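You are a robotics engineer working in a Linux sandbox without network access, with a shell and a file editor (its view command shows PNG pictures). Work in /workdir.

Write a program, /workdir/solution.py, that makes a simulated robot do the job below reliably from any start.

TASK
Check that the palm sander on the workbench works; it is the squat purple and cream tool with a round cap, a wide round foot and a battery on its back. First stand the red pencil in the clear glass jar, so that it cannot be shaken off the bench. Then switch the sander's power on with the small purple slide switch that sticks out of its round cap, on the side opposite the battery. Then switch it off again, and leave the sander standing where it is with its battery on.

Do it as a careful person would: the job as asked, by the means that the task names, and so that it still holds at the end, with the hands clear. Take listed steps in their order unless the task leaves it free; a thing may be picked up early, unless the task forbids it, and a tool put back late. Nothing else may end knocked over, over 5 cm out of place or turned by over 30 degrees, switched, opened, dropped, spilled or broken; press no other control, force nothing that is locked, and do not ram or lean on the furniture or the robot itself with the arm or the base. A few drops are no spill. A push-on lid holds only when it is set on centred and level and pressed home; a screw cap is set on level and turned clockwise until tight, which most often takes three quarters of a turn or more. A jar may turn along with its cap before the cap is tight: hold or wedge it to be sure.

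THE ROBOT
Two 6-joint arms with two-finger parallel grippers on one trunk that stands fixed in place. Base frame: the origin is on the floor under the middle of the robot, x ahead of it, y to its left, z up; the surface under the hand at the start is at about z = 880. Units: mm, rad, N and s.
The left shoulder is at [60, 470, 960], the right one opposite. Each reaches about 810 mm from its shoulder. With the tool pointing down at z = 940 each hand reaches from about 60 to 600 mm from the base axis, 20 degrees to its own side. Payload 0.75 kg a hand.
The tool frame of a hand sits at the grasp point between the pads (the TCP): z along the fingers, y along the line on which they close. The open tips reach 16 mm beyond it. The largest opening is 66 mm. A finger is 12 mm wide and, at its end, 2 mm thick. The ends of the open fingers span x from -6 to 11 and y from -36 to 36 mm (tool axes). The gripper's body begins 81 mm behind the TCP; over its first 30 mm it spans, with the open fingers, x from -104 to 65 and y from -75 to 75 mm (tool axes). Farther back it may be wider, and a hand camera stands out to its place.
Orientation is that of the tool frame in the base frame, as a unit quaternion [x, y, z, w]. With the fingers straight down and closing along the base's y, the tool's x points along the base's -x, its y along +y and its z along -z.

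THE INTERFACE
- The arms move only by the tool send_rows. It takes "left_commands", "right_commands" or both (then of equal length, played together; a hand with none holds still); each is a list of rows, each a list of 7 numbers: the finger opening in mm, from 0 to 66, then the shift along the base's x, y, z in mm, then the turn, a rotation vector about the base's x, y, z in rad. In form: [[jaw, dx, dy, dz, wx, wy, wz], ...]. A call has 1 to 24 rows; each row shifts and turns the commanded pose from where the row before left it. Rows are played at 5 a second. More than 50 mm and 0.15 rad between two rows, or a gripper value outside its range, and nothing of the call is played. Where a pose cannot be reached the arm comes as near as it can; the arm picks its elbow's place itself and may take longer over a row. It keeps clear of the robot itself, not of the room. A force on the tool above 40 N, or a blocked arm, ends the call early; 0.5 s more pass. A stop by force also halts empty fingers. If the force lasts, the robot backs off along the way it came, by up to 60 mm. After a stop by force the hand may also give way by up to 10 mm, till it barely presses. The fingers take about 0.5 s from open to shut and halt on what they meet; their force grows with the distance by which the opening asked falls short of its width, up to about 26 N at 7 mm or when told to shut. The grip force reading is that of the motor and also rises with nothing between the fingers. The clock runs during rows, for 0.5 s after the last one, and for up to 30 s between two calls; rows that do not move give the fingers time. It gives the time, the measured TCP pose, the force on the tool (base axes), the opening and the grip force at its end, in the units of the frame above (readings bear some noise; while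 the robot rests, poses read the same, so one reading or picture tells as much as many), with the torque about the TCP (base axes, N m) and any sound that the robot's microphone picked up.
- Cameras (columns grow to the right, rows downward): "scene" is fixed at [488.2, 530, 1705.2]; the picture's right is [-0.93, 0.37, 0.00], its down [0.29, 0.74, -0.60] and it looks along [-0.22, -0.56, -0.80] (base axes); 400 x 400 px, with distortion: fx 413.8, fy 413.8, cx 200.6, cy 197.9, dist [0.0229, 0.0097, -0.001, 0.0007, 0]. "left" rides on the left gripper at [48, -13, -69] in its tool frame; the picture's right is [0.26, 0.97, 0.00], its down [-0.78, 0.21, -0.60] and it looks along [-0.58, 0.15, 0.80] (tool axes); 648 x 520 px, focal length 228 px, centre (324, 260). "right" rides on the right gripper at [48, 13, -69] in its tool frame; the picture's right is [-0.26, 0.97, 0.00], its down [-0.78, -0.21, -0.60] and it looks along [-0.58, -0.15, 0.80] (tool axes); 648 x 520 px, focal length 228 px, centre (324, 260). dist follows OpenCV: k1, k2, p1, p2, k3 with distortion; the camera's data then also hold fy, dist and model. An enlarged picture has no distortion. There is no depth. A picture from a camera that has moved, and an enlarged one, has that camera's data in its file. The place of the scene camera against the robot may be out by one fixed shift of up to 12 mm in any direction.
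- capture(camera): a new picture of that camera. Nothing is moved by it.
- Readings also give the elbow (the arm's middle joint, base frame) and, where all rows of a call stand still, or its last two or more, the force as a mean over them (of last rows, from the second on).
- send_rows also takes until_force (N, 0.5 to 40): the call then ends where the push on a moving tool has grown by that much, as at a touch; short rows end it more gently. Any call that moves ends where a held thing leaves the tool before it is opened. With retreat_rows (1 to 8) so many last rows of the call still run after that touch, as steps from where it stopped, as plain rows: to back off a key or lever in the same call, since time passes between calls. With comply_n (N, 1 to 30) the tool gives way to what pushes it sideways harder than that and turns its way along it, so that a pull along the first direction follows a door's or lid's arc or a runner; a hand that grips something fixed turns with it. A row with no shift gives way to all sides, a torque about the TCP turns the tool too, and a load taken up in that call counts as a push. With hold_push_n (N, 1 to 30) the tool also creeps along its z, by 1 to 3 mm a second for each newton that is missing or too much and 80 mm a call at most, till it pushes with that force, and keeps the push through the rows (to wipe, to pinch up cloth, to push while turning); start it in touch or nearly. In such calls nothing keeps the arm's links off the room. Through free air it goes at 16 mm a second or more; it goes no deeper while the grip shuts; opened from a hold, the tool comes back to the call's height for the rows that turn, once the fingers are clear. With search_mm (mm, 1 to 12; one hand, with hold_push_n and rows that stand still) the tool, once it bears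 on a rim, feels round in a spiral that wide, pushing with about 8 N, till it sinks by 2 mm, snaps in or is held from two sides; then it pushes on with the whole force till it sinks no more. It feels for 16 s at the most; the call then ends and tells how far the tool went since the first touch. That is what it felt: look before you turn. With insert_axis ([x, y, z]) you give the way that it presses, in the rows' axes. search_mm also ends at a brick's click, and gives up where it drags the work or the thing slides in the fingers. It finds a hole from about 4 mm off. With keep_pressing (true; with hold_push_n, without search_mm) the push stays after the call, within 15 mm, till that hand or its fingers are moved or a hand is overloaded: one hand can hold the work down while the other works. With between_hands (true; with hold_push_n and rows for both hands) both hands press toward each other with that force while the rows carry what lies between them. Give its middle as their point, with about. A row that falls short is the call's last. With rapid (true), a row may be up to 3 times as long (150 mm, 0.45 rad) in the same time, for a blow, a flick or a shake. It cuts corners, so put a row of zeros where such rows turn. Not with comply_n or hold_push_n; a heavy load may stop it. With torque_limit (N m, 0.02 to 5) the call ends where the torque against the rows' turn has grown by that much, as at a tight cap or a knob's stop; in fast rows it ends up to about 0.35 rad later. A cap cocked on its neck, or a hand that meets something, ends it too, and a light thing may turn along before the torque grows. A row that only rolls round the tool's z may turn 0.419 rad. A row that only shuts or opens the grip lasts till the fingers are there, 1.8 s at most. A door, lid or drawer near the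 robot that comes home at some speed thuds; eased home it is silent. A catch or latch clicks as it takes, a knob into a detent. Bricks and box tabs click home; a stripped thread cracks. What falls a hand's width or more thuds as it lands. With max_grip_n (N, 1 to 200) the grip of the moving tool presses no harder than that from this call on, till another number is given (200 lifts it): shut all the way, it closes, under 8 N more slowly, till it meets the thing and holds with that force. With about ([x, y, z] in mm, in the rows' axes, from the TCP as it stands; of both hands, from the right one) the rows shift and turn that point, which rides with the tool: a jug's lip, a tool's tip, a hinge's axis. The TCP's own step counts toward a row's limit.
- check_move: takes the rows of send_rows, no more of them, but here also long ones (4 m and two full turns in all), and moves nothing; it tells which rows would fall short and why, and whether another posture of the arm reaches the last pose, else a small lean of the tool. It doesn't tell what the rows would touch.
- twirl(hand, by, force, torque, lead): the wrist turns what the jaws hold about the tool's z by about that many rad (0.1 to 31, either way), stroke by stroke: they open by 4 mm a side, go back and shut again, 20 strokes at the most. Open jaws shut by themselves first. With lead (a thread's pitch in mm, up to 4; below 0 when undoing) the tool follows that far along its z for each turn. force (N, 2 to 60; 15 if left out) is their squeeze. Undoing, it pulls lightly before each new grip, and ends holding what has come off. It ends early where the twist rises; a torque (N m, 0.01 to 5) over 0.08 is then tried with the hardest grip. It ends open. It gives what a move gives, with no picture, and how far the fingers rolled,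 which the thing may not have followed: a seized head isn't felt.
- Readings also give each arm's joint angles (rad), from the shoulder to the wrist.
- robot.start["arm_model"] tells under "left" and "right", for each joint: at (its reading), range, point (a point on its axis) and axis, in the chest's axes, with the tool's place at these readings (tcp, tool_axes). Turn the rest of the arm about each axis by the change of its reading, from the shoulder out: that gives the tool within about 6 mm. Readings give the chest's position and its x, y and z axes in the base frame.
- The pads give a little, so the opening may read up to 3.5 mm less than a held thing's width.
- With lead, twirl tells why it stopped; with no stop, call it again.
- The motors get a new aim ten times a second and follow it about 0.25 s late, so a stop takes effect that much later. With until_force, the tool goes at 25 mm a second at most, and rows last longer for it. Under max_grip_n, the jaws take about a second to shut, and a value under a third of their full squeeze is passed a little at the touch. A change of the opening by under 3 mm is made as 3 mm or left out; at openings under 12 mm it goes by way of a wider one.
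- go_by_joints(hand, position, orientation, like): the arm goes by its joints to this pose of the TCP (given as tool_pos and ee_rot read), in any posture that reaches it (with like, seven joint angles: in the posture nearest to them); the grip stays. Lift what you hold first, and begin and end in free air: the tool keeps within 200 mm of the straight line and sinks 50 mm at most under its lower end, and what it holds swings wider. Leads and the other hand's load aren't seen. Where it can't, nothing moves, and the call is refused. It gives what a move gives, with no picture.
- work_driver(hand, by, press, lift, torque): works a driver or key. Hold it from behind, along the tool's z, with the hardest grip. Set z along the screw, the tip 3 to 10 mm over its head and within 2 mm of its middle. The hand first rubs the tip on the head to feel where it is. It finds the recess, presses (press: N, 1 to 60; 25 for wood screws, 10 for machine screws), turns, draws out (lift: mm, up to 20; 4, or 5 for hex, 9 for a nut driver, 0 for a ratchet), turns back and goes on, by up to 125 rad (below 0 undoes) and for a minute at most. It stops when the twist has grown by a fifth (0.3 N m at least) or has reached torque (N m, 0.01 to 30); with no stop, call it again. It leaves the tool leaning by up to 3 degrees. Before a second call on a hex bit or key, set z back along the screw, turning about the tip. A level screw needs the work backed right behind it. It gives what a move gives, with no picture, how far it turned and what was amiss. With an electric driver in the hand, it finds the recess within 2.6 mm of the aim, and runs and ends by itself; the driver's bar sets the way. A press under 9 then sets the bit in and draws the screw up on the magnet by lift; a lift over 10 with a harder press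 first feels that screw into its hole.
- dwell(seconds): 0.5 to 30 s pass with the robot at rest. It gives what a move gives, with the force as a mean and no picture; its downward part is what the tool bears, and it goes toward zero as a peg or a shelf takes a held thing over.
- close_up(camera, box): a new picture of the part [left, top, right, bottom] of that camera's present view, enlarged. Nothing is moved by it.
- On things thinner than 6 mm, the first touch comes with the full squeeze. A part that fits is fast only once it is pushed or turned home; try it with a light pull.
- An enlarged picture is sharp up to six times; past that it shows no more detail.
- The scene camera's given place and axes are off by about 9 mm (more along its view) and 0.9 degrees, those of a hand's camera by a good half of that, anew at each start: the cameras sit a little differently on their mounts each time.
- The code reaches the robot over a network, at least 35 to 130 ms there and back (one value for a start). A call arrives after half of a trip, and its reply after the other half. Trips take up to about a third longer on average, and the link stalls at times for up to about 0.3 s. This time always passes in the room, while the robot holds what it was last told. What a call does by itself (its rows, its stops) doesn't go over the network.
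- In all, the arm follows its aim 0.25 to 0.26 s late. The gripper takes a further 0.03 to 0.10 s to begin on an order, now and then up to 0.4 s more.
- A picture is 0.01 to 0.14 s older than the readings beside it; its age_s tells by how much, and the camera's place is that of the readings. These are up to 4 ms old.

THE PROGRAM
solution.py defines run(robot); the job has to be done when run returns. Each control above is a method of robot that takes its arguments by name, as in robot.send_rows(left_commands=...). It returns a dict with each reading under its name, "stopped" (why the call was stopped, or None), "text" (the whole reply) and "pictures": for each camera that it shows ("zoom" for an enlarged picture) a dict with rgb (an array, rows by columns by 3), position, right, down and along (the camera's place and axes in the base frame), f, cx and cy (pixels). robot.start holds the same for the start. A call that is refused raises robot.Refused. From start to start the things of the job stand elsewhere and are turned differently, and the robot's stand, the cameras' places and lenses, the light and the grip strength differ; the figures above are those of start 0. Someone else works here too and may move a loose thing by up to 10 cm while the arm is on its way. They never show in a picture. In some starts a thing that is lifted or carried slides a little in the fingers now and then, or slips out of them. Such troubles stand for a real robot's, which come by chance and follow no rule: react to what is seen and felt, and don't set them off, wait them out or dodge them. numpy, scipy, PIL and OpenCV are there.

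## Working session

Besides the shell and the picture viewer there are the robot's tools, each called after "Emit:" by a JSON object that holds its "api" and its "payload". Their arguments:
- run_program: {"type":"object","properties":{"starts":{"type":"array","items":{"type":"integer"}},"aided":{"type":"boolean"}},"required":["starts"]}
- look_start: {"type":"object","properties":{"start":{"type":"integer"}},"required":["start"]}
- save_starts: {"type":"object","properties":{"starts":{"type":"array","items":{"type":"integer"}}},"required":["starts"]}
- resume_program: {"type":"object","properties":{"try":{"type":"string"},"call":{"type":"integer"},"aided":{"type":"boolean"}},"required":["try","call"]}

Start 0 reads:
time_s: 0.0
left_tool_pos: [263.5, 121.7, 1173.8]
left_ee_rot: [0.0, 1.0, 0.006, -0.004]
left_ft_force: [-0.5, 0.3, -0.3]
left_moment: [-0.05, -0.01, 0.0]
left_opening: 66.0
left_finger_force: 0.2
left_joint angles: [1.042, 0.29, 0.0, 0.784, 0.0, 2.082, 1.042]
left_elbow: [132.0, 346.9, 1231.0]
right_tool_pos: [300.8, -470.0, 1157.8]
right_ee_rot: [0.001, 1.0, 0.0, -0.004]
right_ft_force: [0.6, 0.9, 0.2]
right_moment: [-0.05, -0.04, 0.02]
right_opening: 66.0
right_finger_force: 0.1
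right_joint angles: [0.0, -0.335, 0.0, 1.585, 0.0, 1.901, 0.0]
right_elbow: [18.0, -470.0, 1262.8]
chest position: [0.0, 0.0, 959.9]
chest axes: [[1.0, 0.0, 0.0], [0.0, 1.0, 0.0], [0.0, 0.0, 1.0]]
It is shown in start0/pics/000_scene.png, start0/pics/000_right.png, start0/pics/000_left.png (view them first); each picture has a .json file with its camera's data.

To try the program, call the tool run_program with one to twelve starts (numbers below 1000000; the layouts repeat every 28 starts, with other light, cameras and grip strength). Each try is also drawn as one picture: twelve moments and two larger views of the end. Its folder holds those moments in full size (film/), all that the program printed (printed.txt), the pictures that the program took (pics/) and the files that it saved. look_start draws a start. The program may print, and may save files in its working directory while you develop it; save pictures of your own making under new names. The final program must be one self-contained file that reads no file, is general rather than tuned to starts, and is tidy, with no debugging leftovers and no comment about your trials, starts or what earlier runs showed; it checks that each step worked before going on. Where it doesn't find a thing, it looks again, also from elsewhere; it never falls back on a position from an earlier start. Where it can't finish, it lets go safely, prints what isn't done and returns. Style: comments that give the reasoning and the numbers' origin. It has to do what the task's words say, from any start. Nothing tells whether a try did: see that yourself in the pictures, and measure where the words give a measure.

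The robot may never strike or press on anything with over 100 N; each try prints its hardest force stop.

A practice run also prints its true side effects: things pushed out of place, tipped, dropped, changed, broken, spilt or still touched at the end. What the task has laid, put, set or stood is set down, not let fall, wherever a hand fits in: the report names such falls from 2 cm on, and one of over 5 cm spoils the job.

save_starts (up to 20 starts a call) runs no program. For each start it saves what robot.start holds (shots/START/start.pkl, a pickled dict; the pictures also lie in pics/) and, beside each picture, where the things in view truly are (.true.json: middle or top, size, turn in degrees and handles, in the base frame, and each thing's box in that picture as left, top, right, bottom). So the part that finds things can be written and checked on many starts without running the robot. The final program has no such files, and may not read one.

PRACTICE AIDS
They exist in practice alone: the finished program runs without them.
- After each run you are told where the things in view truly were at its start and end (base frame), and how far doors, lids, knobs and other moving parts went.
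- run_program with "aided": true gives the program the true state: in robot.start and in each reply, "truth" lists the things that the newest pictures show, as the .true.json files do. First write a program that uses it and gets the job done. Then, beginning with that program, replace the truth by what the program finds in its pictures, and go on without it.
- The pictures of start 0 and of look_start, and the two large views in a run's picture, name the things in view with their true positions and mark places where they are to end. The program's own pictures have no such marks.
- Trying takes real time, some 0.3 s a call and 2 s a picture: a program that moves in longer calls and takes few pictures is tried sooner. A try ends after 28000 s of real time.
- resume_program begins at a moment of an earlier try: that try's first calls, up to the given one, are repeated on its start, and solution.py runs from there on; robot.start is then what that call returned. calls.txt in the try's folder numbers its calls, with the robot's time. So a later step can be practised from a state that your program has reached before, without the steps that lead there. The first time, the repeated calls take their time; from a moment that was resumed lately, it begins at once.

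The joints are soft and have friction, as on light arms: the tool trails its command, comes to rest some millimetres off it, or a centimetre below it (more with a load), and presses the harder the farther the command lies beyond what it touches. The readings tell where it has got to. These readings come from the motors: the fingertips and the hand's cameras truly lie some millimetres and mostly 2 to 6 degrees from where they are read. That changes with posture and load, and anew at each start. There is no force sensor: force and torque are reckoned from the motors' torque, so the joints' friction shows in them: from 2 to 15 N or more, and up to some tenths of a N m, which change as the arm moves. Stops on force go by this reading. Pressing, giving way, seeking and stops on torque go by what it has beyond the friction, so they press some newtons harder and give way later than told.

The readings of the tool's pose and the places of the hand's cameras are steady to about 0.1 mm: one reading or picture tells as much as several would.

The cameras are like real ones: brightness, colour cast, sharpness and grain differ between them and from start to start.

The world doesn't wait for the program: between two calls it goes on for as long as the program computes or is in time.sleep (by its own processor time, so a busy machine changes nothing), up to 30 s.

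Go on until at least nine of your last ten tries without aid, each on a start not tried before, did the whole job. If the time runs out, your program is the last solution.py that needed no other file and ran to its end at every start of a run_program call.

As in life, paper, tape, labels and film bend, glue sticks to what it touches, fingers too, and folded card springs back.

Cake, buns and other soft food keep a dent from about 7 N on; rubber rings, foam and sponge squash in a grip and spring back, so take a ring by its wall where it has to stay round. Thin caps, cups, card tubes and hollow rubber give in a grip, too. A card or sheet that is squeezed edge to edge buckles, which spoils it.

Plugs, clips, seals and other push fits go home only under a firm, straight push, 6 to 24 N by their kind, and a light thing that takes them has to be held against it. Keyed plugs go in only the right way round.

```bash
cd /workdir; ls -laR . | head -50; cat start0/pics/*.json; nproc; python3 -c "import cv2,scipy,numpy;print(cv2.__version__,scipy.__version__,numpy.__version__)"
```

```text
.:
total 16
drwxr-xr-x  4 agent agent 4096 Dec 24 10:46 .
drwxr-xr-x 22 root  root  4096 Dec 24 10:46 ..
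drwxr-xr-x  2 agent agent 4096 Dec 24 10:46 pics
drwxr-xr-x  3 agent agent 4096 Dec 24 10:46 start0

./pics:
total 8
drwxr-xr-x 2 agent agent 4096 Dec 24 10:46 .
drwxr-xr-x 4 agent agent 4096 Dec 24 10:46 ..

./start0:
total 12
drwxr-xr-x 3 agent agent 4096 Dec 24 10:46 .
drwxr-xr-x 4 agent agent 4096 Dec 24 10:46 ..
drwxr-xr-x 2 agent agent 4096 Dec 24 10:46 pics

./start0/pics:
total 1120
drwxr-xr-x 2 agent agent   4096 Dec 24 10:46 .
drwxr-xr-x 3 agent agent   4096 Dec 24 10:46 ..
-rw-r--r-- 1 agent agent    195 Jan  1  1970 000_left.json
-rw-r--r-- 1 agent agent 410040 Jan  1  1970 000_left.png
-rw-r--r-- 1 agent agent    197 Jan  1  1970 000_right.json
-rw-r--r-- 1 agent agent 440338 Jan  1  1970 000_right.png
-rw-r--r-- 1 agent agent    273 Jan  1  1970 000_scene.json
-rw-r--r-- 1 agent agent 266864 Jan  1  1970 000_scene.png
{"position": [217.3, 107.1, 1242.1], "right": [-0.2564, 0.9665, 0.0132], "down": [0.7791, 0.1985, 0.5946], "along": [0.572, 0.1628, -0.8039], "f": 228.3, "cx": 324.0, "cy": 260.0, "age_s": 0.087}{"position": [253.9, -458.9, 1226.8], "right": [0.2569, 0.9664, -0.0012], "down": [0.78, -0.2066, 0.5908], "along": [0.5706, -0.1528, -0.8068], "f": 228.3, "cx": 324.0, "cy": 260.0, "age_s": 0.087}{"position": [488.2, 530.0, 1705.2], "right": [-0.9297, 0.3683, 0.0], "down": [0.2936, 0.7413, -0.6036], "along": [-0.2223, -0.5611, -0.7973], "f": 413.8, "cx": 200.6, "cy": 197.9, "fy": 413.8, "dist": [0.0229, 0.0097, -0.001, 0.0007, 0], "model": "radial", "age_s": 0.103}2
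4.12.0 1.16.1 2.3.5
```

View /workdir/start0/pics/000_scene.png

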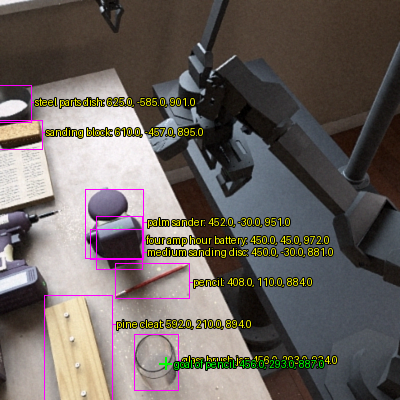

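View /workdir/start0/pics/000_right.png

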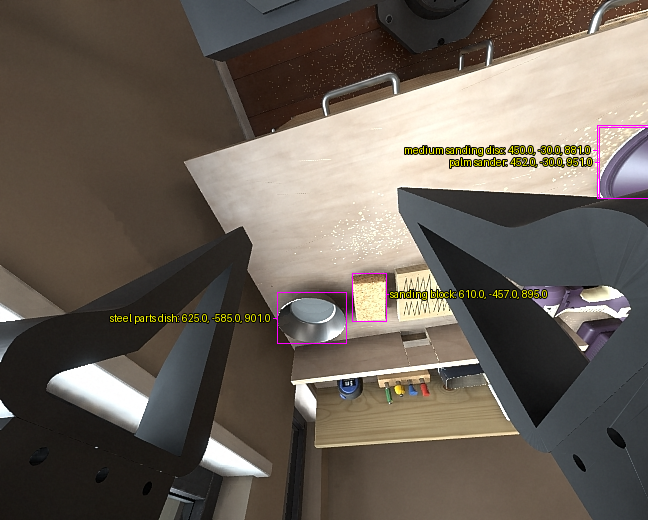

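View /workdir/start0/pics/000_left.png

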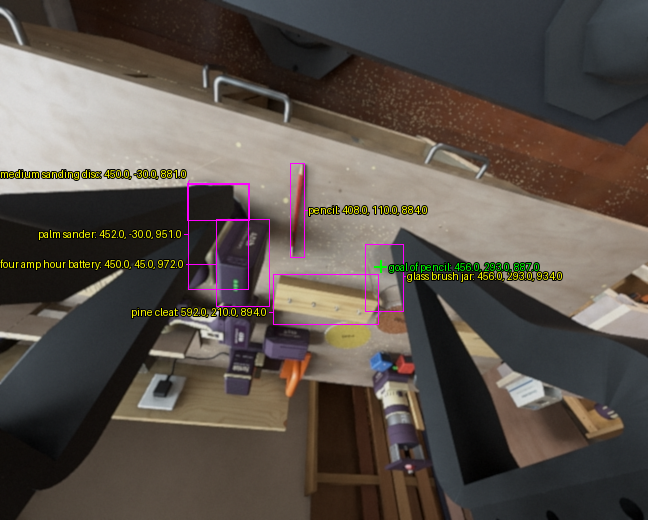

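Emit:
{"api": "save_starts", "payload": {"starts": [0,1,2,3,4,5,6,7,8,9,10,11,12,13,14,15,16,17,18,19]}}

```text
shots/0: start.pkl, pics/000_scene.true.json, pics/000_right.true.json, pics/000_left.true.json
shots/1: start.pkl, pics/000_scene.true.json, pics/000_right.true.json, pics/000_left.true.json
shots/2: start.pkl, pics/000_scene.true.json, pics/000_right.true.json, pics/000_left.true.json
shots/3: start.pkl, pics/000_scene.true.json, pics/000_right.true.json, pics/000_left.true.json
shots/4: start.pkl, pics/000_scene.true.json, pics/000_right.true.json, pics/000_left.true.json
shots/5: start.pkl, pics/000_scene.true.json, pics/000_right.true.json, pics/000_left.true.json
shots/6: start.pkl, pics/000_scene.true.json, pics/000_right.true.json, pics/000_left.true.json
shots/7: start.pkl, pics/000_scene.true.json, pics/000_right.true.json, pics/000_left.true.json
shots/8: start.pkl, pics/000_scene.true.json, pics/000_right.true.json, pics/000_left.true.json
shots/9: start.pkl, pics/000_scene.true.json, pics/000_right.true.json, pics/000_left.true.json
shots/10: start.pkl, pics/000_scene.true.json, pics/000_right.true.json, pics/000_left.true.json
shots/11: start.pkl, pics/000_scene.true.json, pics/000_right.true.json, pics/000_left.true.json
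shots/12: start.pkl, pics/000_scene.true.json, pics/000_right.true.json, pics/000_left.true.json
shots/13: start.pkl, pics/000_scene.true.json, pics/000_right.true.json, pics/000_left.true.json
shots/14: start.pkl, pics/000_scene.true.json, pics/000_right.true.json, pics/000_left.true.json
shots/15: start.pkl, pics/000_scene.true.json, pics/000_right.true.json, pics/000_left.true.json
shots/16: start.pkl, pics/000_scene.true.json, pics/000_right.true.json, pics/000_left.true.json
shots/17: start.pkl, pics/000_scene.true.json, pics/000_right.true.json, pics/000_left.true.json
shots/18: start.pkl, pics/000_scene.true.json, pics/000_right.true.json, pics/000_left.true.json
shots/19: start.pkl, pics/000_scene.true.json, pics/000_right.true.json, pics/000_left.true.json
```

Emit:
{"api": "look_start", "payload": {"start": 1}}

```text
time_s: 0.0
left_tool_pos: [264.2, 120.6, 1173.9]
left_ee_rot: [0.001, 1.0, 0.005, -0.003]
left_ft_force: [-0.5, 0.8, 0.5]
left_moment: [-0.01, -0.02, -0.02]
left_opening: 65.9
left_finger_force: 0.0
left_joint angles: [1.042, 0.295, 0.0, 0.775, 0.002, 2.086, 1.04]
left_elbow: [132.9, 345.9, 1229.9]
right_tool_pos: [304.9, -180.6, 1175.2]
right_ee_rot: [0.0, 1.0, -0.003, -0.002]
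right_ft_force: [0.1, 0.8, 1.2]
right_moment: [0.01, 0.0, 0.02]
right_opening: 65.9
right_finger_force: 0.2
right_joint angles: [0.869, 0.173, 0.0, 0.951, 0.0, 2.028, 0.867]
right_elbow: [131.0, -386.0, 1245.0]
chest position: [-0.1, -0.1, 960.0]
chest axes: [[1.0, 0.0, 0.0], [0.0, 1.0, 0.0], [0.0, 0.0, 1.0]]
pictures: runs/002_start1/pics/000_scene.png, runs/002_start1/pics/000_right.png, runs/002_start1/pics/000_left.png
```

Emit:
{"api": "save_starts", "payload": {"starts": [20,21,22,23,24,25,26,27]}}

```text
shots/20: start.pkl, pics/000_scene.true.json, pics/000_right.true.json, pics/000_left.true.json
shots/21: start.pkl, pics/000_scene.true.json, pics/000_right.true.json, pics/000_left.true.json
shots/22: start.pkl, pics/000_scene.true.json, pics/000_right.true.json, pics/000_left.true.json
shots/23: start.pkl, pics/000_scene.true.json, pics/000_right.true.json, pics/000_left.true.json
shots/24: start.pkl, pics/000_scene.true.json, pics/000_right.true.json, pics/000_left.true.json
shots/25: start.pkl, pics/000_scene.true.json, pics/000_right.true.json, pics/000_left.true.json
shots/26: start.pkl, pics/000_scene.true.json, pics/000_right.true.json, pics/000_left.true.json
shots/27: start.pkl, pics/000_scene.true.json, pics/000_right.true.json, pics/000_left.true.json
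```

```bash
cd /workdir; cat shots/0/pics/000_scene.true.json; echo; cat shots/0/pics/000_left.true.json; echo; python3 -c "
import pickle
d=pickle.load(open('shots/0/start.pkl','rb'))
for k,v in d.items():
    if k=='pictures':
        for c,p in v.items(): print(c,{a:(b if a!='rgb' else b.shape) for a,b in p.items()})
    else: print(k,repr(v))
"
```

```text
{"time_s": 0.0, "things": [{"name": "pencil", "centre": [408.0, 110.0, 884.0], "size": [172.0, 8.0, 8.0], "yaw": -176.0, "tilt": 0, "foot_top_z": [880.0, 888.0], "box": [115, 263, 189, 298]}, {"name": "glass brush jar", "centre": [456.0, 293.0, 934.0], "size": [72.0, 71.0, 108.0], "yaw": 124.0, "tilt": 0, "foot_top_z": [880.0, 988.0], "box": [134, 334, 178, 390]}, {"name": "four amp hour battery", "centre": [450.0, 45.0, 972.0], "size": [52.0, 72.0, 112.0], "yaw": -90.0, "tilt": 0, "foot_top_z": [916.0, 1028.0], "box": [96, 216, 142, 269]}, {"name": "palm sander", "centre": [452.0, -30.0, 951.0], "size": [123.0, 128.0, 140.0], "yaw": -90.0, "tilt": 0, "foot_top_z": [881.0, 1022.0], "box": [85, 189, 143, 258]}, {"name": "medium sanding disc", "centre": [450.0, -30.0, 881.0], "size": [125.0, 125.0, 2.0], "yaw": -90.0, "tilt": 180, "foot_top_z": [880.0, 881.0], "box": [90, 229, 143, 259]}, {"name": "sanding block", "centre": [610.0, -457.0, 895.0], "size": [110.0, 62.0, 30.0], "yaw": -6.0, "tilt": 0, "foot_top_z": [880.0, 910.0], "box": [-2, 120, 42, 149]}, {"name": "steel parts dish", "centre": [625.0, -585.0, 901.0], "size": [144.0, 140.0, 41.0], "yaw": -90.0, "tilt": 0, "foot_top_z": [880.0, 921.0], "box": [-3, 85, 31, 122]}, {"name": "pine cleat", "centre": [592.0, 210.0, 894.0], "size": [220.0, 80.0, 28.0], "yaw": -90.0, "tilt": 0, "foot_top_z": [880.0, 908.0], "box": [44, 295, 112, 402]}]}
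{"time_s": 0.0, "things": [{"name": "pencil", "centre": [408.0, 110.0, 884.0], "size": [172.0, 8.0, 8.0], "yaw": -176.0, "tilt": 0, "foot_top_z": [880.0, 888.0], "box": [290, 163, 304, 257]}, {"name": "glass brush jar", "centre": [456.0, 293.0, 934.0], "size": [72.0, 71.0, 108.0], "yaw": 124.0, "tilt": 0, "foot_top_z": [880.0, 988.0], "box": [365, 244, 403, 311]}, {"name": "four amp hour battery", "centre": [450.0, 45.0, 972.0], "size": [52.0, 72.0, 112.0], "yaw": -90.0, "tilt": 0, "foot_top_z": [916.0, 1028.0], "box": [216, 219, 269, 306]}, {"name": "palm sander", "centre": [452.0, -30.0, 951.0], "size": [123.0, 128.0, 140.0], "yaw": -90.0, "tilt": 0, "foot_top_z": [881.0, 1022.0], "box": [188, 184, 248, 289]}, {"name": "medium sanding disc", "centre": [450.0, -30.0, 881.0], "size": [125.0, 125.0, 2.0], "yaw": -90.0, "tilt": 180, "foot_top_z": [880.0, 881.0], "box": [187, 183, 249, 220]}, {"name": "sanding block", "centre": [610.0, -457.0, 895.0], "size": [110.0, 62.0, 30.0], "yaw": -6.0, "tilt": 0, "foot_top_z": [880.0, 910.0]}, {"name": "steel parts dish", "centre": [625.0, -585.0, 901.0], "size": [144.0, 140.0, 41.0], "yaw": -90.0, "tilt": 0, "foot_top_z": [880.0, 921.0]}, {"name": "pine cleat", "centre": [592.0, 210.0, 894.0], "size": [220.0, 80.0, 28.0], "yaw": -90.0, "tilt": 0, "foot_top_z": [880.0, 908.0], "box": [273, 274, 378, 324]}]}
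stopped None
text 'time_s: 0.0\nleft_tool_pos: [263.5, 121.7, 1173.8]\nleft_ee_rot: [0.0, 1.0, 0.006, -0.004]\nleft_ft_force: [-0.5, 0.3, -0.3]\nleft_moment: [-0.05, -0.01, 0.0]\nleft_opening: 66.0\nleft_finger_force: 0.2\nleft_joint angles: [1.042, 0.29, 0.0, 0.784, 0.0, 2.082, 1.042]\nleft_elbow: [132.0, 346.9, 1231.0]\nright_tool_pos: [300.8, -470.0, 1157.8]\nright_ee_rot: [0.001, 1.0, 0.0, -0.004]\nright_ft_force: [0.6, 0.9, 0.2]\nright_moment: [-0.05, -0.04, 0.02]\nright_opening: 66.0\nright_finger_force: 0.1\nright_joint angles: [0.0, -0.335, 0.0, 1.585, 0.0, 1.901, 0.0]\nright_elbow: [18.0, -470.0, 1262.8]\nchest position: [0.0, 0.0, 959.9]\nchest axes: [[1.0, 0.0, 0.0], [0.0, 1.0, 0.0], [0.0, 0.0, 1.0]]'
time_s 0.0
left_tool_pos [263.5, 121.7, 1173.8]
left_ee_rot [0.0, 1.0, 0.006, -0.004]
left_ft_force [-0.5, 0.3, -0.3]
left_moment [-0.05, -0.01, 0.0]
left_opening 66.0
left_finger_force 0.2
left_joint angles [1.042, 0.29, 0.0, 0.784, 0.0, 2.082, 1.042]
left_elbow [132.0, 346.9, 1231.0]
right_tool_pos [300.8, -470.0, 1157.8]
right_ee_rot [0.001, 1.0, 0.0, -0.004]
right_ft_force [0.6, 0.9, 0.2]
right_moment [-0.05, -0.04, 0.02]
right_opening 66.0
right_finger_force 0.1
right_joint angles [0.0, -0.335, 0.0, 1.585, 0.0, 1.901, 0.0]
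right_elbow [18.0, -470.0, 1262.8]
chest position [0.0, 0.0, 959.9]
chest axes [[1.0, 0.0, 0.0], [0.0, 1.0, 0.0], [0.0, 0.0, 1.0]]
scene {'position': array([ 488.2,  530. , 1705.2]), 'right': array([-0.9297,  0.3683,  0.    ]), 'down': array([ 0.2936,  0.7413, -0.6036]), 'along': array([-0.2223, -0.5611, -0.7973]), 'f': 413.8, 'cx': 200.6, 'cy': 197.9, 'fy': 413.8, 'dist': array([ 0.0229,  0.0097, -0.001 ,  0.0007,  0.    ]), 'model': 'radial', 'age_s': 0.103, 'rgb': (400, 400, 3)}
right {'position': array([ 253.9, -458.9, 1226.8]), 'right': array([ 0.2569,  0.9664, -0.0012]), 'down': array([ 0.78  , -0.2066,  0.5908]), 'along': array([ 0.5706, -0.1528, -0.8068]), 'f': 228.3, 'cx': 324.0, 'cy': 260.0, 'age_s': 0.087, 'rgb': (520, 648, 3)}
left {'position': array([ 217.3,  107.1, 1242.1]), 'right': array([-0.2564,  0.9665,  0.0132]), 'down': array([0.7791, 0.1985, 0.5946]), 'along': array([ 0.572 ,  0.1628, -0.8039]), 'f': 228.3, 'cx': 324.0, 'cy': 260.0, 'age_s': 0.087, 'rgb': (520, 648, 3)}
arm_model {'left': {'at': [1.04179, 0.28955, 0.00017, 0.78383, 0.00087, 2.08218, 1.04144], 'range': [[-3.05433, 3.05433], [-1.81514, 1.22173], [0.0, 0.0], [0.03491, 3.10669], [-3.05433, 3.05433], [-1.8326, 2.19911], [-3.05433, 3.05433]], 'point': [[60.0, 470.0, -48.0], [60.0, 470.0, 0.0], [60.0, 470.0, 0.0], [132.0, 346.8, 270.5], [220.7, 195.1, 366.0], [265.1, 119.2, 413.7], [264.3, 120.4, 308.9]], 'axis': [[0.0, 0.0, -1.0], [0.8633, 0.5047, 0.0], [0.0, 0.0, 0.0], [0.8633, 0.5047, 0.0], [-0.4436, 0.7587, -0.4772], [0.8635, 0.5044, -0.0007], [0.0077, -0.0117, 0.9999]], 'slides': [False, False, False, False, False, False, False], 'tcp': [263.6, 121.6, 213.9], 'tool_axes': [[-1.0, -0.0002, 0.0069], [-0.0001, 0.9999, 0.0117], [-0.0069, 0.0117, -0.9999]]}, 'right': {'at': [-0.00035, -0.33493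, 0.0, 1.58441, 0.00052, 1.90101, 0.00035], 'range': [[-3.05433, 3.05433], [-1.81514, 1.22173], [0.0, 0.0], [0.03491, 3.10669], [-3.05433, 3.05433], [-1.8326, 2.19911], [-3.05433, 3.05433]], 'point': [[60.0, -470.0, -48.1], [60.0, -470.0, 0.0], [60.0, -470.0, 0.0], [17.6, -470.0, 302.9], [207.4, -470.1, 366.1], [302.3, -470.1, 397.7], [301.3, -470.0, 292.9]], 'axis': [[0.0, 0.0, 1.0], [0.0004, 1.0, 0.0], [0.0, 0.0, 0.0], [0.0004, 1.0, 0.0], [0.9488, -0.0003, 0.3158], [0.0002, 1.0, 0.0005], [-0.009, 0.0005, -1.0]], 'slides': [False, False, False, False, False, False, False], 'tcp': [300.6, -470.0, 197.9], 'tool_axes': [[-1.0, 0.0014, 0.0082], [0.0014, 1.0, 0.0005], [-0.0082, 0.0005, -1.0]]}}
```

```bash
cd /workdir; cat > summ.py <<'E'
import json,pickle,numpy as np
for s in range(28):
    d=pickle.load(open(f'shots/{s}/start.pkl','rb'))
    th={}
    for c in ['scene','left','right']:
        for t in json.load(open(f'shots/{s}/pics/000_{c}.true.json'))['things']: th[t['name']]=t
    print(s,'L',d['left_tool_pos'],'R',d['right_tool_pos'],'cam',d['pictures']['scene']['position'])
    for n,t in th.items():
        if n in('pencil','glass brush jar','palm sander','four amp hour battery'): print('    ',n,t['centre'],t['size'],t['yaw'],t['foot_top_z'])
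    print('     others',[(n,t['centre'][:2]) for n,t in th.items() if n not in('pencil','glass brush jar','palm sander','four amp hour battery','medium sanding disc')])
E
python3 summ.py
python3 -c "
import pickle,numpy as np,cv2
ims=[pickle.load(open(f'shots/{s}/start.pkl','rb'))['pictures']['scene']['rgb'] for s in range(28)]
for k in range(3):
    sub=ims[k*12:(k+1)*12]
    while len(sub)%4: sub.append(ims[0]*0)
    m=np.vstack([np.hstack(sub[i:i+4]) for i in range(0,len(sub),4)])
    cv2.imwrite(f'pics/scenes{k}.png',m[...,::-1])
"
```

```text
0 L [263.5, 121.7, 1173.8] R [300.8, -470.0, 1157.8] cam [ 488.2  530.  1705.2]
     pencil [408.0, 110.0, 884.0] [172.0, 8.0, 8.0] -176.0 [880.0, 888.0]
     glass brush jar [456.0, 293.0, 934.0] [72.0, 71.0, 108.0] 124.0 [880.0, 988.0]
     four amp hour battery [450.0, 45.0, 972.0] [52.0, 72.0, 112.0] -90.0 [916.0, 1028.0]
     palm sander [452.0, -30.0, 951.0] [123.0, 128.0, 140.0] -90.0 [881.0, 1022.0]
     others [('sanding block', [610.0, -457.0]), ('steel parts dish', [625.0, -585.0]), ('pine cleat', [592.0, 210.0])]
1 L [264.2, 120.6, 1173.9] R [304.9, -180.6, 1175.2] cam [ 643.8  403.8 1689.4]
     pencil [344.0, 84.0, 884.0] [172.0, 8.0, 8.0] -70.0 [880.0, 888.0]
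     glass brush jar [447.0, 262.0, 934.0] [72.0, 71.0, 108.0] -76.0 [880.0, 988.0]
     palm sander [452.0, -80.0, 951.0] [123.0, 128.0, 140.0] -90.0 [881.0, 1022.0]
     four amp hour battery [450.0, -5.0, 972.0] [52.0, 72.0, 112.0] -90.0 [916.0, 1028.0]
     others [('sander switch', [446.0, -125.0]), ('purple driver bit', [605.0, -184.0]), ('pine cleat', [592.0, 160.0]), ('purple driver trigger', [661.0, -136.0])]
2 L [300.6, 470.3, 1172.7] R [266.0, -116.2, 1174.7] cam [ 773.  -386.5 1535.1]
     pencil [336.0, 248.0, 884.0] [172.0, 8.0, 8.0] 168.0 [880.0, 888.0]
     glass brush jar [383.0, 84.0, 934.0] [72.0, 71.0, 108.0] -15.0 [880.0, 988.0]
     four amp hour battery [400.0, -5.0, 972.0] [52.0, 72.0, 112.0] -90.0 [916.0, 1028.0]
     palm sander [402.0, -80.0, 951.0] [123.0, 128.0, 140.0] -90.0 [881.0, 1022.0]
     others [('sander switch', [395.0, -125.0]), ('purple driver bit', [555.0, -184.0]), ('coarse sanding disc', [580.0, 365.0]), ('thick pine board', [590.0, 590.0]), ('purple driver trigger', [611.0, -136.0])]
3 L [300.4, 470.1, 1171.4] R [268.3, -231.2, 1176.0] cam [ 620.4  423.4 1801.5]
     pencil [284.0, 39.0, 884.0] [172.0, 8.0, 8.0] 92.0 [880.0, 888.0]
     glass brush jar [422.0, 123.0, 934.0] [72.0, 71.0, 108.0] 121.0 [880.0, 988.0]
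     palm sander [402.0, -130.0, 951.0] [123.0, 128.0, 140.0] -90.0 [881.0, 1022.0]
     four amp hour battery [400.0, -55.0, 972.0] [52.0, 72.0, 112.0] -90.0 [916.0, 1028.0]
     others [('sander switch', [395.0, -175.0]), ('purple driver bit', [554.0, -234.0]), ('thick pine board', [590.0, 540.0]), ('coarse sanding disc', [580.0, 315.0]), ('purple driver trigger', [611.0, -186.0])]
4 L [300.4, 470.0, 1171.3] R [291.6, -202.3, 1175.4] cam [ 585.2  586.6 1732.9]
     pencil [307.0, 91.0, 884.0] [172.0, 8.0, 8.0] -95.0 [880.0, 888.0]
     glass brush jar [428.0, 107.0, 934.0] [72.0, 71.0, 108.0] -146.0 [880.0, 988.0]
     palm sander [452.0, -80.0, 951.0] [123.0, 128.0, 140.0] -90.0 [881.0, 1022.0]
     four amp hour battery [450.0, -5.0, 972.0] [52.0, 72.0, 112.0] -90.0 [916.0, 1028.0]
     others [('sander switch', [446.0, -125.0]), ('purple driver bit', [605.0, -184.0])]
5 L [254.5, 138.6, 1175.2] R [270.2, -106.4, 1174.2] cam [ 919.6  164.8 1618.4]
     pencil [389.0, 329.0, 884.0] [172.0, 8.0, 8.0] -34.0 [880.0, 888.0]
     glass brush jar [442.0, 133.0, 934.0] [72.0, 71.0, 108.0] -110.0 [880.0, 988.0]
     four amp hour battery [450.0, 45.0, 972.0] [52.0, 72.0, 112.0] -90.0 [916.0, 1028.0]
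     palm sander [452.0, -30.0, 951.0] [123.0, 128.0, 140.0] -90.0 [881.0, 1022.0]
     others [('sander switch', [445.0, -75.0]), ('purple driver bit', [605.0, -134.0]), ('pine cleat', [592.0, 210.0])]
6 L [253.5, 141.1, 1175.3] R [274.5, -93.4, 1173.7] cam [ 591.5  586.9 1522. ]
     pencil [362.0, 208.0, 884.0] [172.0, 8.0, 8.0] -88.0 [880.0, 888.0]
     glass brush jar [288.0, 155.0, 934.0] [72.0, 71.0, 108.0] -159.0 [880.0, 988.0]
     four amp hour battery [400.0, 45.0, 972.0] [52.0, 72.0, 112.0] -90.0 [916.0, 1028.0]
     palm sander [402.0, -30.0, 951.0] [123.0, 128.0, 140.0] -90.0 [881.0, 1022.0]
     others [('sander switch', [395.0, -75.0]), ('purple driver bit', [555.0, -134.0]), ('fourth cleat screw', [542.0, 132.0]), ('third cleat screw', [542.0, 184.0]), ('second cleat screw', [542.0, 236.0]), ('pine cleat', [542.0, 210.0]), ('purple driver trigger', [611.0, -86.0]), ('impact driver', [636.0, -76.0])]
7 L [257.7, 133.4, 1175.4] R [272.1, -102.2, 1174.7] cam [ 550.4 -533.7 1559.2]
     pencil [256.0, 88.0, 884.0] [172.0, 8.0, 8.0] 84.0 [880.0, 888.0]
     glass brush jar [440.0, 288.0, 934.0] [72.0, 71.0, 108.0] -105.0 [880.0, 988.0]
     four amp hour battery [400.0, 45.0, 972.0] [52.0, 72.0, 112.0] -90.0 [916.0, 1028.0]
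     palm sander [402.0, -30.0, 951.0] [123.0, 128.0, 140.0] -90.0 [881.0, 1022.0]
     others [('sander switch', [396.0, -75.0]), ('purple driver bit', [555.0, -134.0]), ('pine cleat', [542.0, 210.0]), ('purple driver trigger', [611.0, -86.0])]
8 L [300.4, 470.1, 1171.4] R [284.3, -211.3, 1175.7] cam [ 234.4  636.6 1768.6]
     pencil [317.0, 53.0, 884.0] [172.0, 8.0, 8.0] 86.0 [880.0, 888.0]
     glass brush jar [456.0, 141.0, 934.0] [72.0, 71.0, 108.0] 130.0 [880.0, 988.0]
     palm sander [452.0, -130.0, 951.0] [123.0, 128.0, 140.0] -90.0 [881.0, 1022.0]
     four amp hour battery [450.0, -55.0, 972.0] [52.0, 72.0, 112.0] -90.0 [916.0, 1028.0]
     others [('sander switch', [446.0, -175.0]), ('purple driver bit', [605.0, -234.0]), ('thick pine board', [640.0, 540.0])]
9 L [300.7, 469.8, 1168.9] R [266.0, -115.3, 1174.7] cam [ 869.9  -61.3 1640. ]
     pencil [287.0, 145.0, 884.0] [172.0, 8.0, 8.0] -144.0 [879.0, 888.0]
     glass brush jar [413.0, 158.0, 934.0] [72.0, 71.0, 108.0] 9.0 [880.0, 988.0]
     four amp hour battery [400.0, -5.0, 972.0] [52.0, 72.0, 112.0] -90.0 [916.0, 1028.0]
     palm sander [402.0, -80.0, 951.0] [123.0, 128.0, 140.0] -90.0 [881.0, 1022.0]
     others [('sander switch', [395.0, -125.0]), ('purple driver bit', [555.0, -184.0]), ('thick pine board', [590.0, 590.0]), ('coarse sanding disc', [580.0, 365.0]), ('purple driver trigger', [611.0, -136.0])]
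10 L [258.8, 130.2, 1174.7] R [300.6, -469.9, 1158.6] cam [ 630.5  512.4 1703.6]
     pencil [345.0, 311.0, 884.0] [172.0, 8.0, 8.0] 43.0 [880.0, 888.0]
     glass brush jar [349.0, 117.0, 934.0] [72.0, 71.0, 108.0] 129.0 [880.0, 988.0]
     four amp hour battery [450.0, 45.0, 972.0] [52.0, 72.0, 112.0] -90.0 [916.0, 1028.0]
     palm sander [452.0, -30.0, 951.0] [123.0, 128.0, 140.0] -90.0 [881.0, 1022.0]
     others [('sanding block', [610.0, -457.0]), ('second cleat screw', [592.0, 236.0]), ('steel parts dish', [625.0, -585.0]), ('pine cleat', [592.0, 210.0])]
11 L [262.9, 124.3, 1175.0] R [260.6, -128.4, 1174.9] cam [ 603.1 -471.6 1613.3]
     pencil [437.0, 103.0, 884.0] [172.0, 8.0, 8.0] 99.0 [880.0, 888.0]
     glass brush jar [513.0, 271.0, 934.0] [72.0, 71.0, 108.0] -40.0 [880.0, 988.0]
     four amp hour battery [550.0, 45.0, 972.0] [52.0, 72.0, 112.0] -90.0 [916.0, 1028.0]
     palm sander [552.0, -30.0, 951.0] [123.0, 128.0, 140.0] -90.0 [881.0, 1022.0]
     others [('sander switch', [546.0, -75.0])]
12 L [271.5, 103.6, 1174.8] R [273.3, -99.4, 1174.5] cam [ 889.9   42.6 1568.4]
     pencil [321.0, 253.0, 884.0] [172.0, 8.0, 8.0] -54.0 [880.0, 888.0]
     glass brush jar [395.0, 90.0, 934.0] [72.0, 71.0, 108.0] -18.0 [880.0, 988.0]
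     four amp hour battery [629.0, -12.0, 917.0] [52.0, 72.0, 112.0] -90.0 [880.0, 954.0]
     palm sander [402.0, -80.0, 951.0] [123.0, 128.0, 140.0] -90.0 [881.0, 1022.0]
     others [('sander switch', [396.0, -125.0]), ('third cleat screw', [542.0, 134.0]), ('fourth cleat screw', [542.0, 82.0]), ('second cleat screw', [542.0, 186.0]), ('purple driver bit', [555.0, -184.0]), ('pine cleat', [542.0, 160.0]), ('first cleat screw', [542.0, 238.0]), ('purple driver trigger', [611.0, -136.0]), ('impact driver', [636.0, -126.0])]
13 L [300.6, 470.0, 1171.7] R [304.1, -182.4, 1175.0] cam [ 723.9 -518.5 1540.3]
     pencil [314.0, 102.0, 884.0] [172.0, 8.0, 8.0] -104.0 [880.0, 888.0]
     glass brush jar [431.0, 154.0, 934.0] [72.0, 71.0, 108.0] 76.0 [880.0, 988.0]
     palm sander [452.0, -130.0, 951.0] [123.0, 128.0, 140.0] -90.0 [881.0, 1022.0]
     four amp hour battery [450.0, -55.0, 972.0] [52.0, 72.0, 112.0] -90.0 [916.0, 1028.0]
     others [('sander switch', [446.0, -175.0]), ('purple driver bit', [605.0, -234.0]), ('purple driver trigger', [661.0, -186.0]), ('thick pine board', [640.0, 540.0]), ('fourth cleat screw', [592.0, 32.0])]
14 L [264.7, 118.1, 1174.9] R [252.3, -142.4, 1174.9] cam [ 768.3 -606.  1869.3]
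     pencil [278.0, 190.0, 884.0] [172.0, 8.0, 8.0] 90.0 [880.0, 888.0]
     glass brush jar [382.0, 155.0, 934.0] [72.0, 71.0, 108.0] 78.0 [880.0, 988.0]
     four amp hour battery [400.0, -5.0, 972.0] [52.0, 72.0, 112.0] -90.0 [916.0, 1028.0]
     palm sander [402.0, -80.0, 951.0] [123.0, 128.0, 140.0] -90.0 [881.0, 1022.0]
     others [('sander switch', [396.0, -125.0]), ('pine cleat', [542.0, 160.0]), ('purple driver bit', [555.0, -184.0]), ('purple driver trigger', [611.0, -136.0])]
15 L [300.6, 470.2, 1170.6] R [255.4, -138.3, 1175.1] cam [ 785.6 -334.  1571.5]
     pencil [311.0, 182.0, 884.0] [172.0, 8.0, 8.0] 95.0 [880.0, 888.0]
     glass brush jar [400.0, 141.0, 934.0] [72.0, 71.0, 108.0] -99.0 [880.0, 988.0]
     four amp hour battery [400.0, -5.0, 972.0] [52.0, 72.0, 112.0] -90.0 [916.0, 1028.0]
     palm sander [402.0, -80.0, 951.0] [123.0, 128.0, 140.0] -90.0 [881.0, 1022.0]
     others [('sander switch', [395.0, -125.0]), ('purple driver bit', [555.0, -184.0]), ('coarse sanding disc', [580.0, 365.0]), ('thick pine board', [590.0, 590.0]), ('purple driver trigger', [611.0, -136.0])]
16 L [265.3, 118.0, 1174.6] R [302.6, -184.0, 1174.9] cam [ 570.8 -522.6 1604.7]
     pencil [361.0, 186.0, 884.0] [172.0, 8.0, 8.0] 79.0 [880.0, 888.0]
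     glass brush jar [457.0, 117.0, 934.0] [72.0, 71.0, 108.0] 21.0 [880.0, 988.0]
     palm sander [502.0, -80.0, 951.0] [123.0, 128.0, 140.0] -90.0 [881.0, 1022.0]
     four amp hour battery [500.0, -5.0, 972.0] [52.0, 72.0, 112.0] -90.0 [916.0, 1028.0]
     others [('sander switch', [496.0, -125.0]), ('purple driver bit', [655.0, -184.0])]
17 L [273.0, 99.7, 1173.9] R [258.3, -131.6, 1174.8] cam [1096.6 -538.  1640.1]
     pencil [370.0, 232.0, 884.0] [172.0, 8.0, 8.0] -123.0 [880.0, 888.0]
     glass brush jar [383.0, 101.0, 934.0] [72.0, 71.0, 108.0] -83.0 [880.0, 988.0]
     four amp hour battery [400.0, -5.0, 972.0] [52.0, 72.0, 112.0] -90.0 [916.0, 1028.0]
     palm sander [402.0, -80.0, 951.0] [123.0, 128.0, 140.0] -90.0 [881.0, 1022.0]
     others [('sander switch', [395.0, -125.0]), ('pine cleat', [542.0, 160.0]), ('purple driver bit', [555.0, -184.0]), ('purple driver trigger', [611.0, -136.0])]
18 L [300.9, 469.6, 1172.9] R [266.3, -116.0, 1175.1] cam [ 613.7 -348.6 1777.2]
     pencil [315.0, 196.0, 884.0] [172.0, 8.0, 8.0] -114.0 [880.0, 888.0]
     glass brush jar [421.0, 163.0, 934.0] [72.0, 71.0, 108.0] 146.0 [880.0, 988.0]
     four amp hour battery [450.0, -55.0, 972.0] [52.0, 72.0, 112.0] -90.0 [916.0, 1028.0]
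     palm sander [452.0, -130.0, 951.0] [123.0, 128.0, 140.0] -90.0 [881.0, 1022.0]
     others [('sander switch', [445.0, -175.0]), ('thick pine board', [640.0, 540.0]), ('purple driver bit', [604.0, -234.0])]
19 L [285.1, 211.1, 1175.5] R [300.9, -470.2, 1158.5] cam [ 339.4  941.5 1870.5]
     pencil [442.0, 199.0, 884.0] [172.0, 8.0, 8.0] 36.0 [880.0, 888.0]
     glass brush jar [481.0, 363.0, 934.0] [72.0, 71.0, 108.0] -25.0 [880.0, 988.0]
     four amp hour battery [450.0, 145.0, 972.0] [52.0, 72.0, 112.0] -90.0 [916.0, 1028.0]
     palm sander [452.0, 70.0, 951.0] [123.0, 128.0, 140.0] -90.0 [881.0, 1022.0]
     others [('steel parts dish', [625.0, -485.0]), ('sanding block', [610.0, -357.0]), ('pine cleat', [592.0, 310.0])]
20 L [259.4, 132.3, 1174.5] R [300.5, -469.8, 1157.8] cam [1050.4  200.1 1952.2]
     pencil [269.0, 217.0, 884.0] [172.0, 8.0, 8.0] 62.0 [880.0, 888.0]
     glass brush jar [389.0, 267.0, 934.0] [72.0, 71.0, 108.0] -89.0 [880.0, 988.0]
     four amp hour battery [400.0, 45.0, 972.0] [52.0, 72.0, 112.0] -90.0 [916.0, 1028.0]
     palm sander [402.0, -30.0, 951.0] [123.0, 128.0, 140.0] -90.0 [881.0, 1022.0]
     others [('sander switch', [396.0, -75.0]), ('sanding block', [560.0, -457.0]), ('steel parts dish', [575.0, -585.0]), ('pine cleat', [542.0, 210.0]), ('pencilled plywood panel', [580.0, -300.0])]
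21 L [291.7, 202.5, 1175.2] R [300.4, -470.2, 1158.3] cam [ 765.8  478.6 1664.5]
     pencil [320.0, 228.0, 884.0] [172.0, 8.0, 8.0] 59.0 [880.0, 888.0]
     glass brush jar [455.0, 350.0, 934.0] [72.0, 71.0, 108.0] -137.0 [880.0, 988.0]
     four amp hour battery [450.0, 145.0, 972.0] [52.0, 72.0, 112.0] -90.0 [916.0, 1028.0]
     palm sander [452.0, 70.0, 951.0] [123.0, 128.0, 140.0] -90.0 [881.0, 1022.0]
     others [('sander switch', [446.0, 25.0]), ('fourth cleat screw', [592.0, 232.0]), ('steel parts dish', [625.0, -485.0]), ('sanding block', [610.0, -357.0]), ('pine cleat', [592.0, 310.0])]
22 L [300.7, 470.0, 1171.9] R [265.7, -117.1, 1174.7] cam [1193.4  260.  1890.9]
     pencil [359.0, 186.0, 884.0] [172.0, 8.0, 8.0] -126.0 [880.0, 888.0]
     glass brush jar [499.0, 91.0, 934.0] [72.0, 71.0, 108.0] 96.0 [880.0, 988.0]
     four amp hour battery [450.0, -5.0, 972.0] [52.0, 72.0, 112.0] -90.0 [916.0, 1028.0]
     palm sander [452.0, -80.0, 951.0] [123.0, 128.0, 140.0] -90.0 [881.0, 1022.0]
     others [('sander switch', [445.0, -125.0]), ('purple driver bit', [605.0, -184.0])]
23 L [264.3, 119.7, 1174.6] R [258.8, -131.8, 1174.5] cam [1258.7   31.  1629.8]
     pencil [391.0, 72.0, 884.0] [172.0, 8.0, 8.0] -121.0 [880.0, 888.0]
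     glass brush jar [388.0, 242.0, 934.0] [72.0, 71.0, 108.0] -107.0 [880.0, 988.0]
     four amp hour battery [400.0, -5.0, 972.0] [52.0, 72.0, 112.0] -90.0 [916.0, 1028.0]
     palm sander [402.0, -80.0, 951.0] [123.0, 128.0, 140.0] -90.0 [881.0, 1022.0]
     others [('sander switch', [395.0, -125.0]), ('pine cleat', [542.0, 160.0]), ('purple driver bit', [555.0, -184.0]), ('purple driver trigger', [611.0, -136.0])]
24 L [300.4, 470.0, 1171.0] R [260.7, -128.2, 1174.3] cam [ 982.6  298.4 1542.6]
     pencil [336.0, 247.0, 884.0] [172.0, 8.0, 8.0] -124.0 [880.0, 888.0]
     glass brush jar [458.0, 86.0, 934.0] [72.0, 71.0, 108.0] 59.0 [880.0, 988.0]
     four amp hour battery [450.0, -5.0, 972.0] [52.0, 72.0, 112.0] -90.0 [916.0, 1028.0]
     palm sander [452.0, -80.0, 951.0] [123.0, 128.0, 140.0] -90.0 [881.0, 1022.0]
     others [('sander switch', [446.0, -125.0]), ('purple driver bit', [605.0, -184.0])]
25 L [300.7, 470.1, 1171.8] R [300.4, -188.4, 1174.6] cam [-201.9 -391.5 1560.5]
     pencil [332.0, 132.0, 884.0] [172.0, 8.0, 8.0] 76.0 [880.0, 888.0]
     glass brush jar [424.0, 173.0, 934.0] [72.0, 71.0, 108.0] 117.0 [880.0, 988.0]
     palm sander [402.0, -80.0, 951.0] [123.0, 128.0, 140.0] -90.0 [881.0, 1022.0]
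     four amp hour battery [400.0, -5.0, 972.0] [52.0, 72.0, 112.0] -90.0 [916.0, 1028.0]
     others [('sander switch', [396.0, -125.0]), ('purple driver bit', [555.0, -184.0]), ('purple driver trigger', [611.0, -136.0]), ('coarse sanding disc', [580.0, 365.0]), ('thick pine board', [590.0, 590.0]), ('pencilled plywood panel', [580.0, -350.0]), ('impact driver', [636.0, -126.0])]
26 L [264.4, 119.8, 1174.2] R [269.1, -109.3, 1175.0] cam [ 401.5  528.2 1672.7]
     pencil [281.0, 223.0, 884.0] [172.0, 8.0, 8.0] -85.0 [880.0, 888.0]
     glass brush jar [363.0, 195.0, 934.0] [72.0, 71.0, 108.0] 90.0 [880.0, 988.0]
     four amp hour battery [400.0, 45.0, 972.0] [52.0, 72.0, 112.0] -90.0 [916.0, 1028.0]
     palm sander [402.0, -30.0, 951.0] [123.0, 128.0, 140.0] -90.0 [881.0, 1022.0]
     others [('sander switch', [395.0, -75.0]), ('purple driver bit', [555.0, -134.0]), ('pine cleat', [542.0, 210.0]), ('first cleat screw', [542.0, 288.0]), ('purple driver trigger', [611.0, -86.0])]
27 L [300.3, 469.9, 1172.6] R [295.4, -196.1, 1175.2] cam [ 310.2  611.2 1778.5]
     pencil [317.0, 42.0, 884.0] [172.0, 8.0, 8.0] 66.0 [880.0, 888.0]
     glass brush jar [483.0, 173.0, 934.0] [72.0, 71.0, 108.0] 26.0 [880.0, 988.0]
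     palm sander [452.0, -80.0, 951.0] [123.0, 128.0, 140.0] -90.0 [881.0, 1022.0]
     four amp hour battery [450.0, -5.0, 972.0] [52.0, 72.0, 112.0] -90.0 [916.0, 1028.0]
     others [('sander switch', [446.0, -125.0]), ('purple driver bit', [605.0, -184.0])]
```

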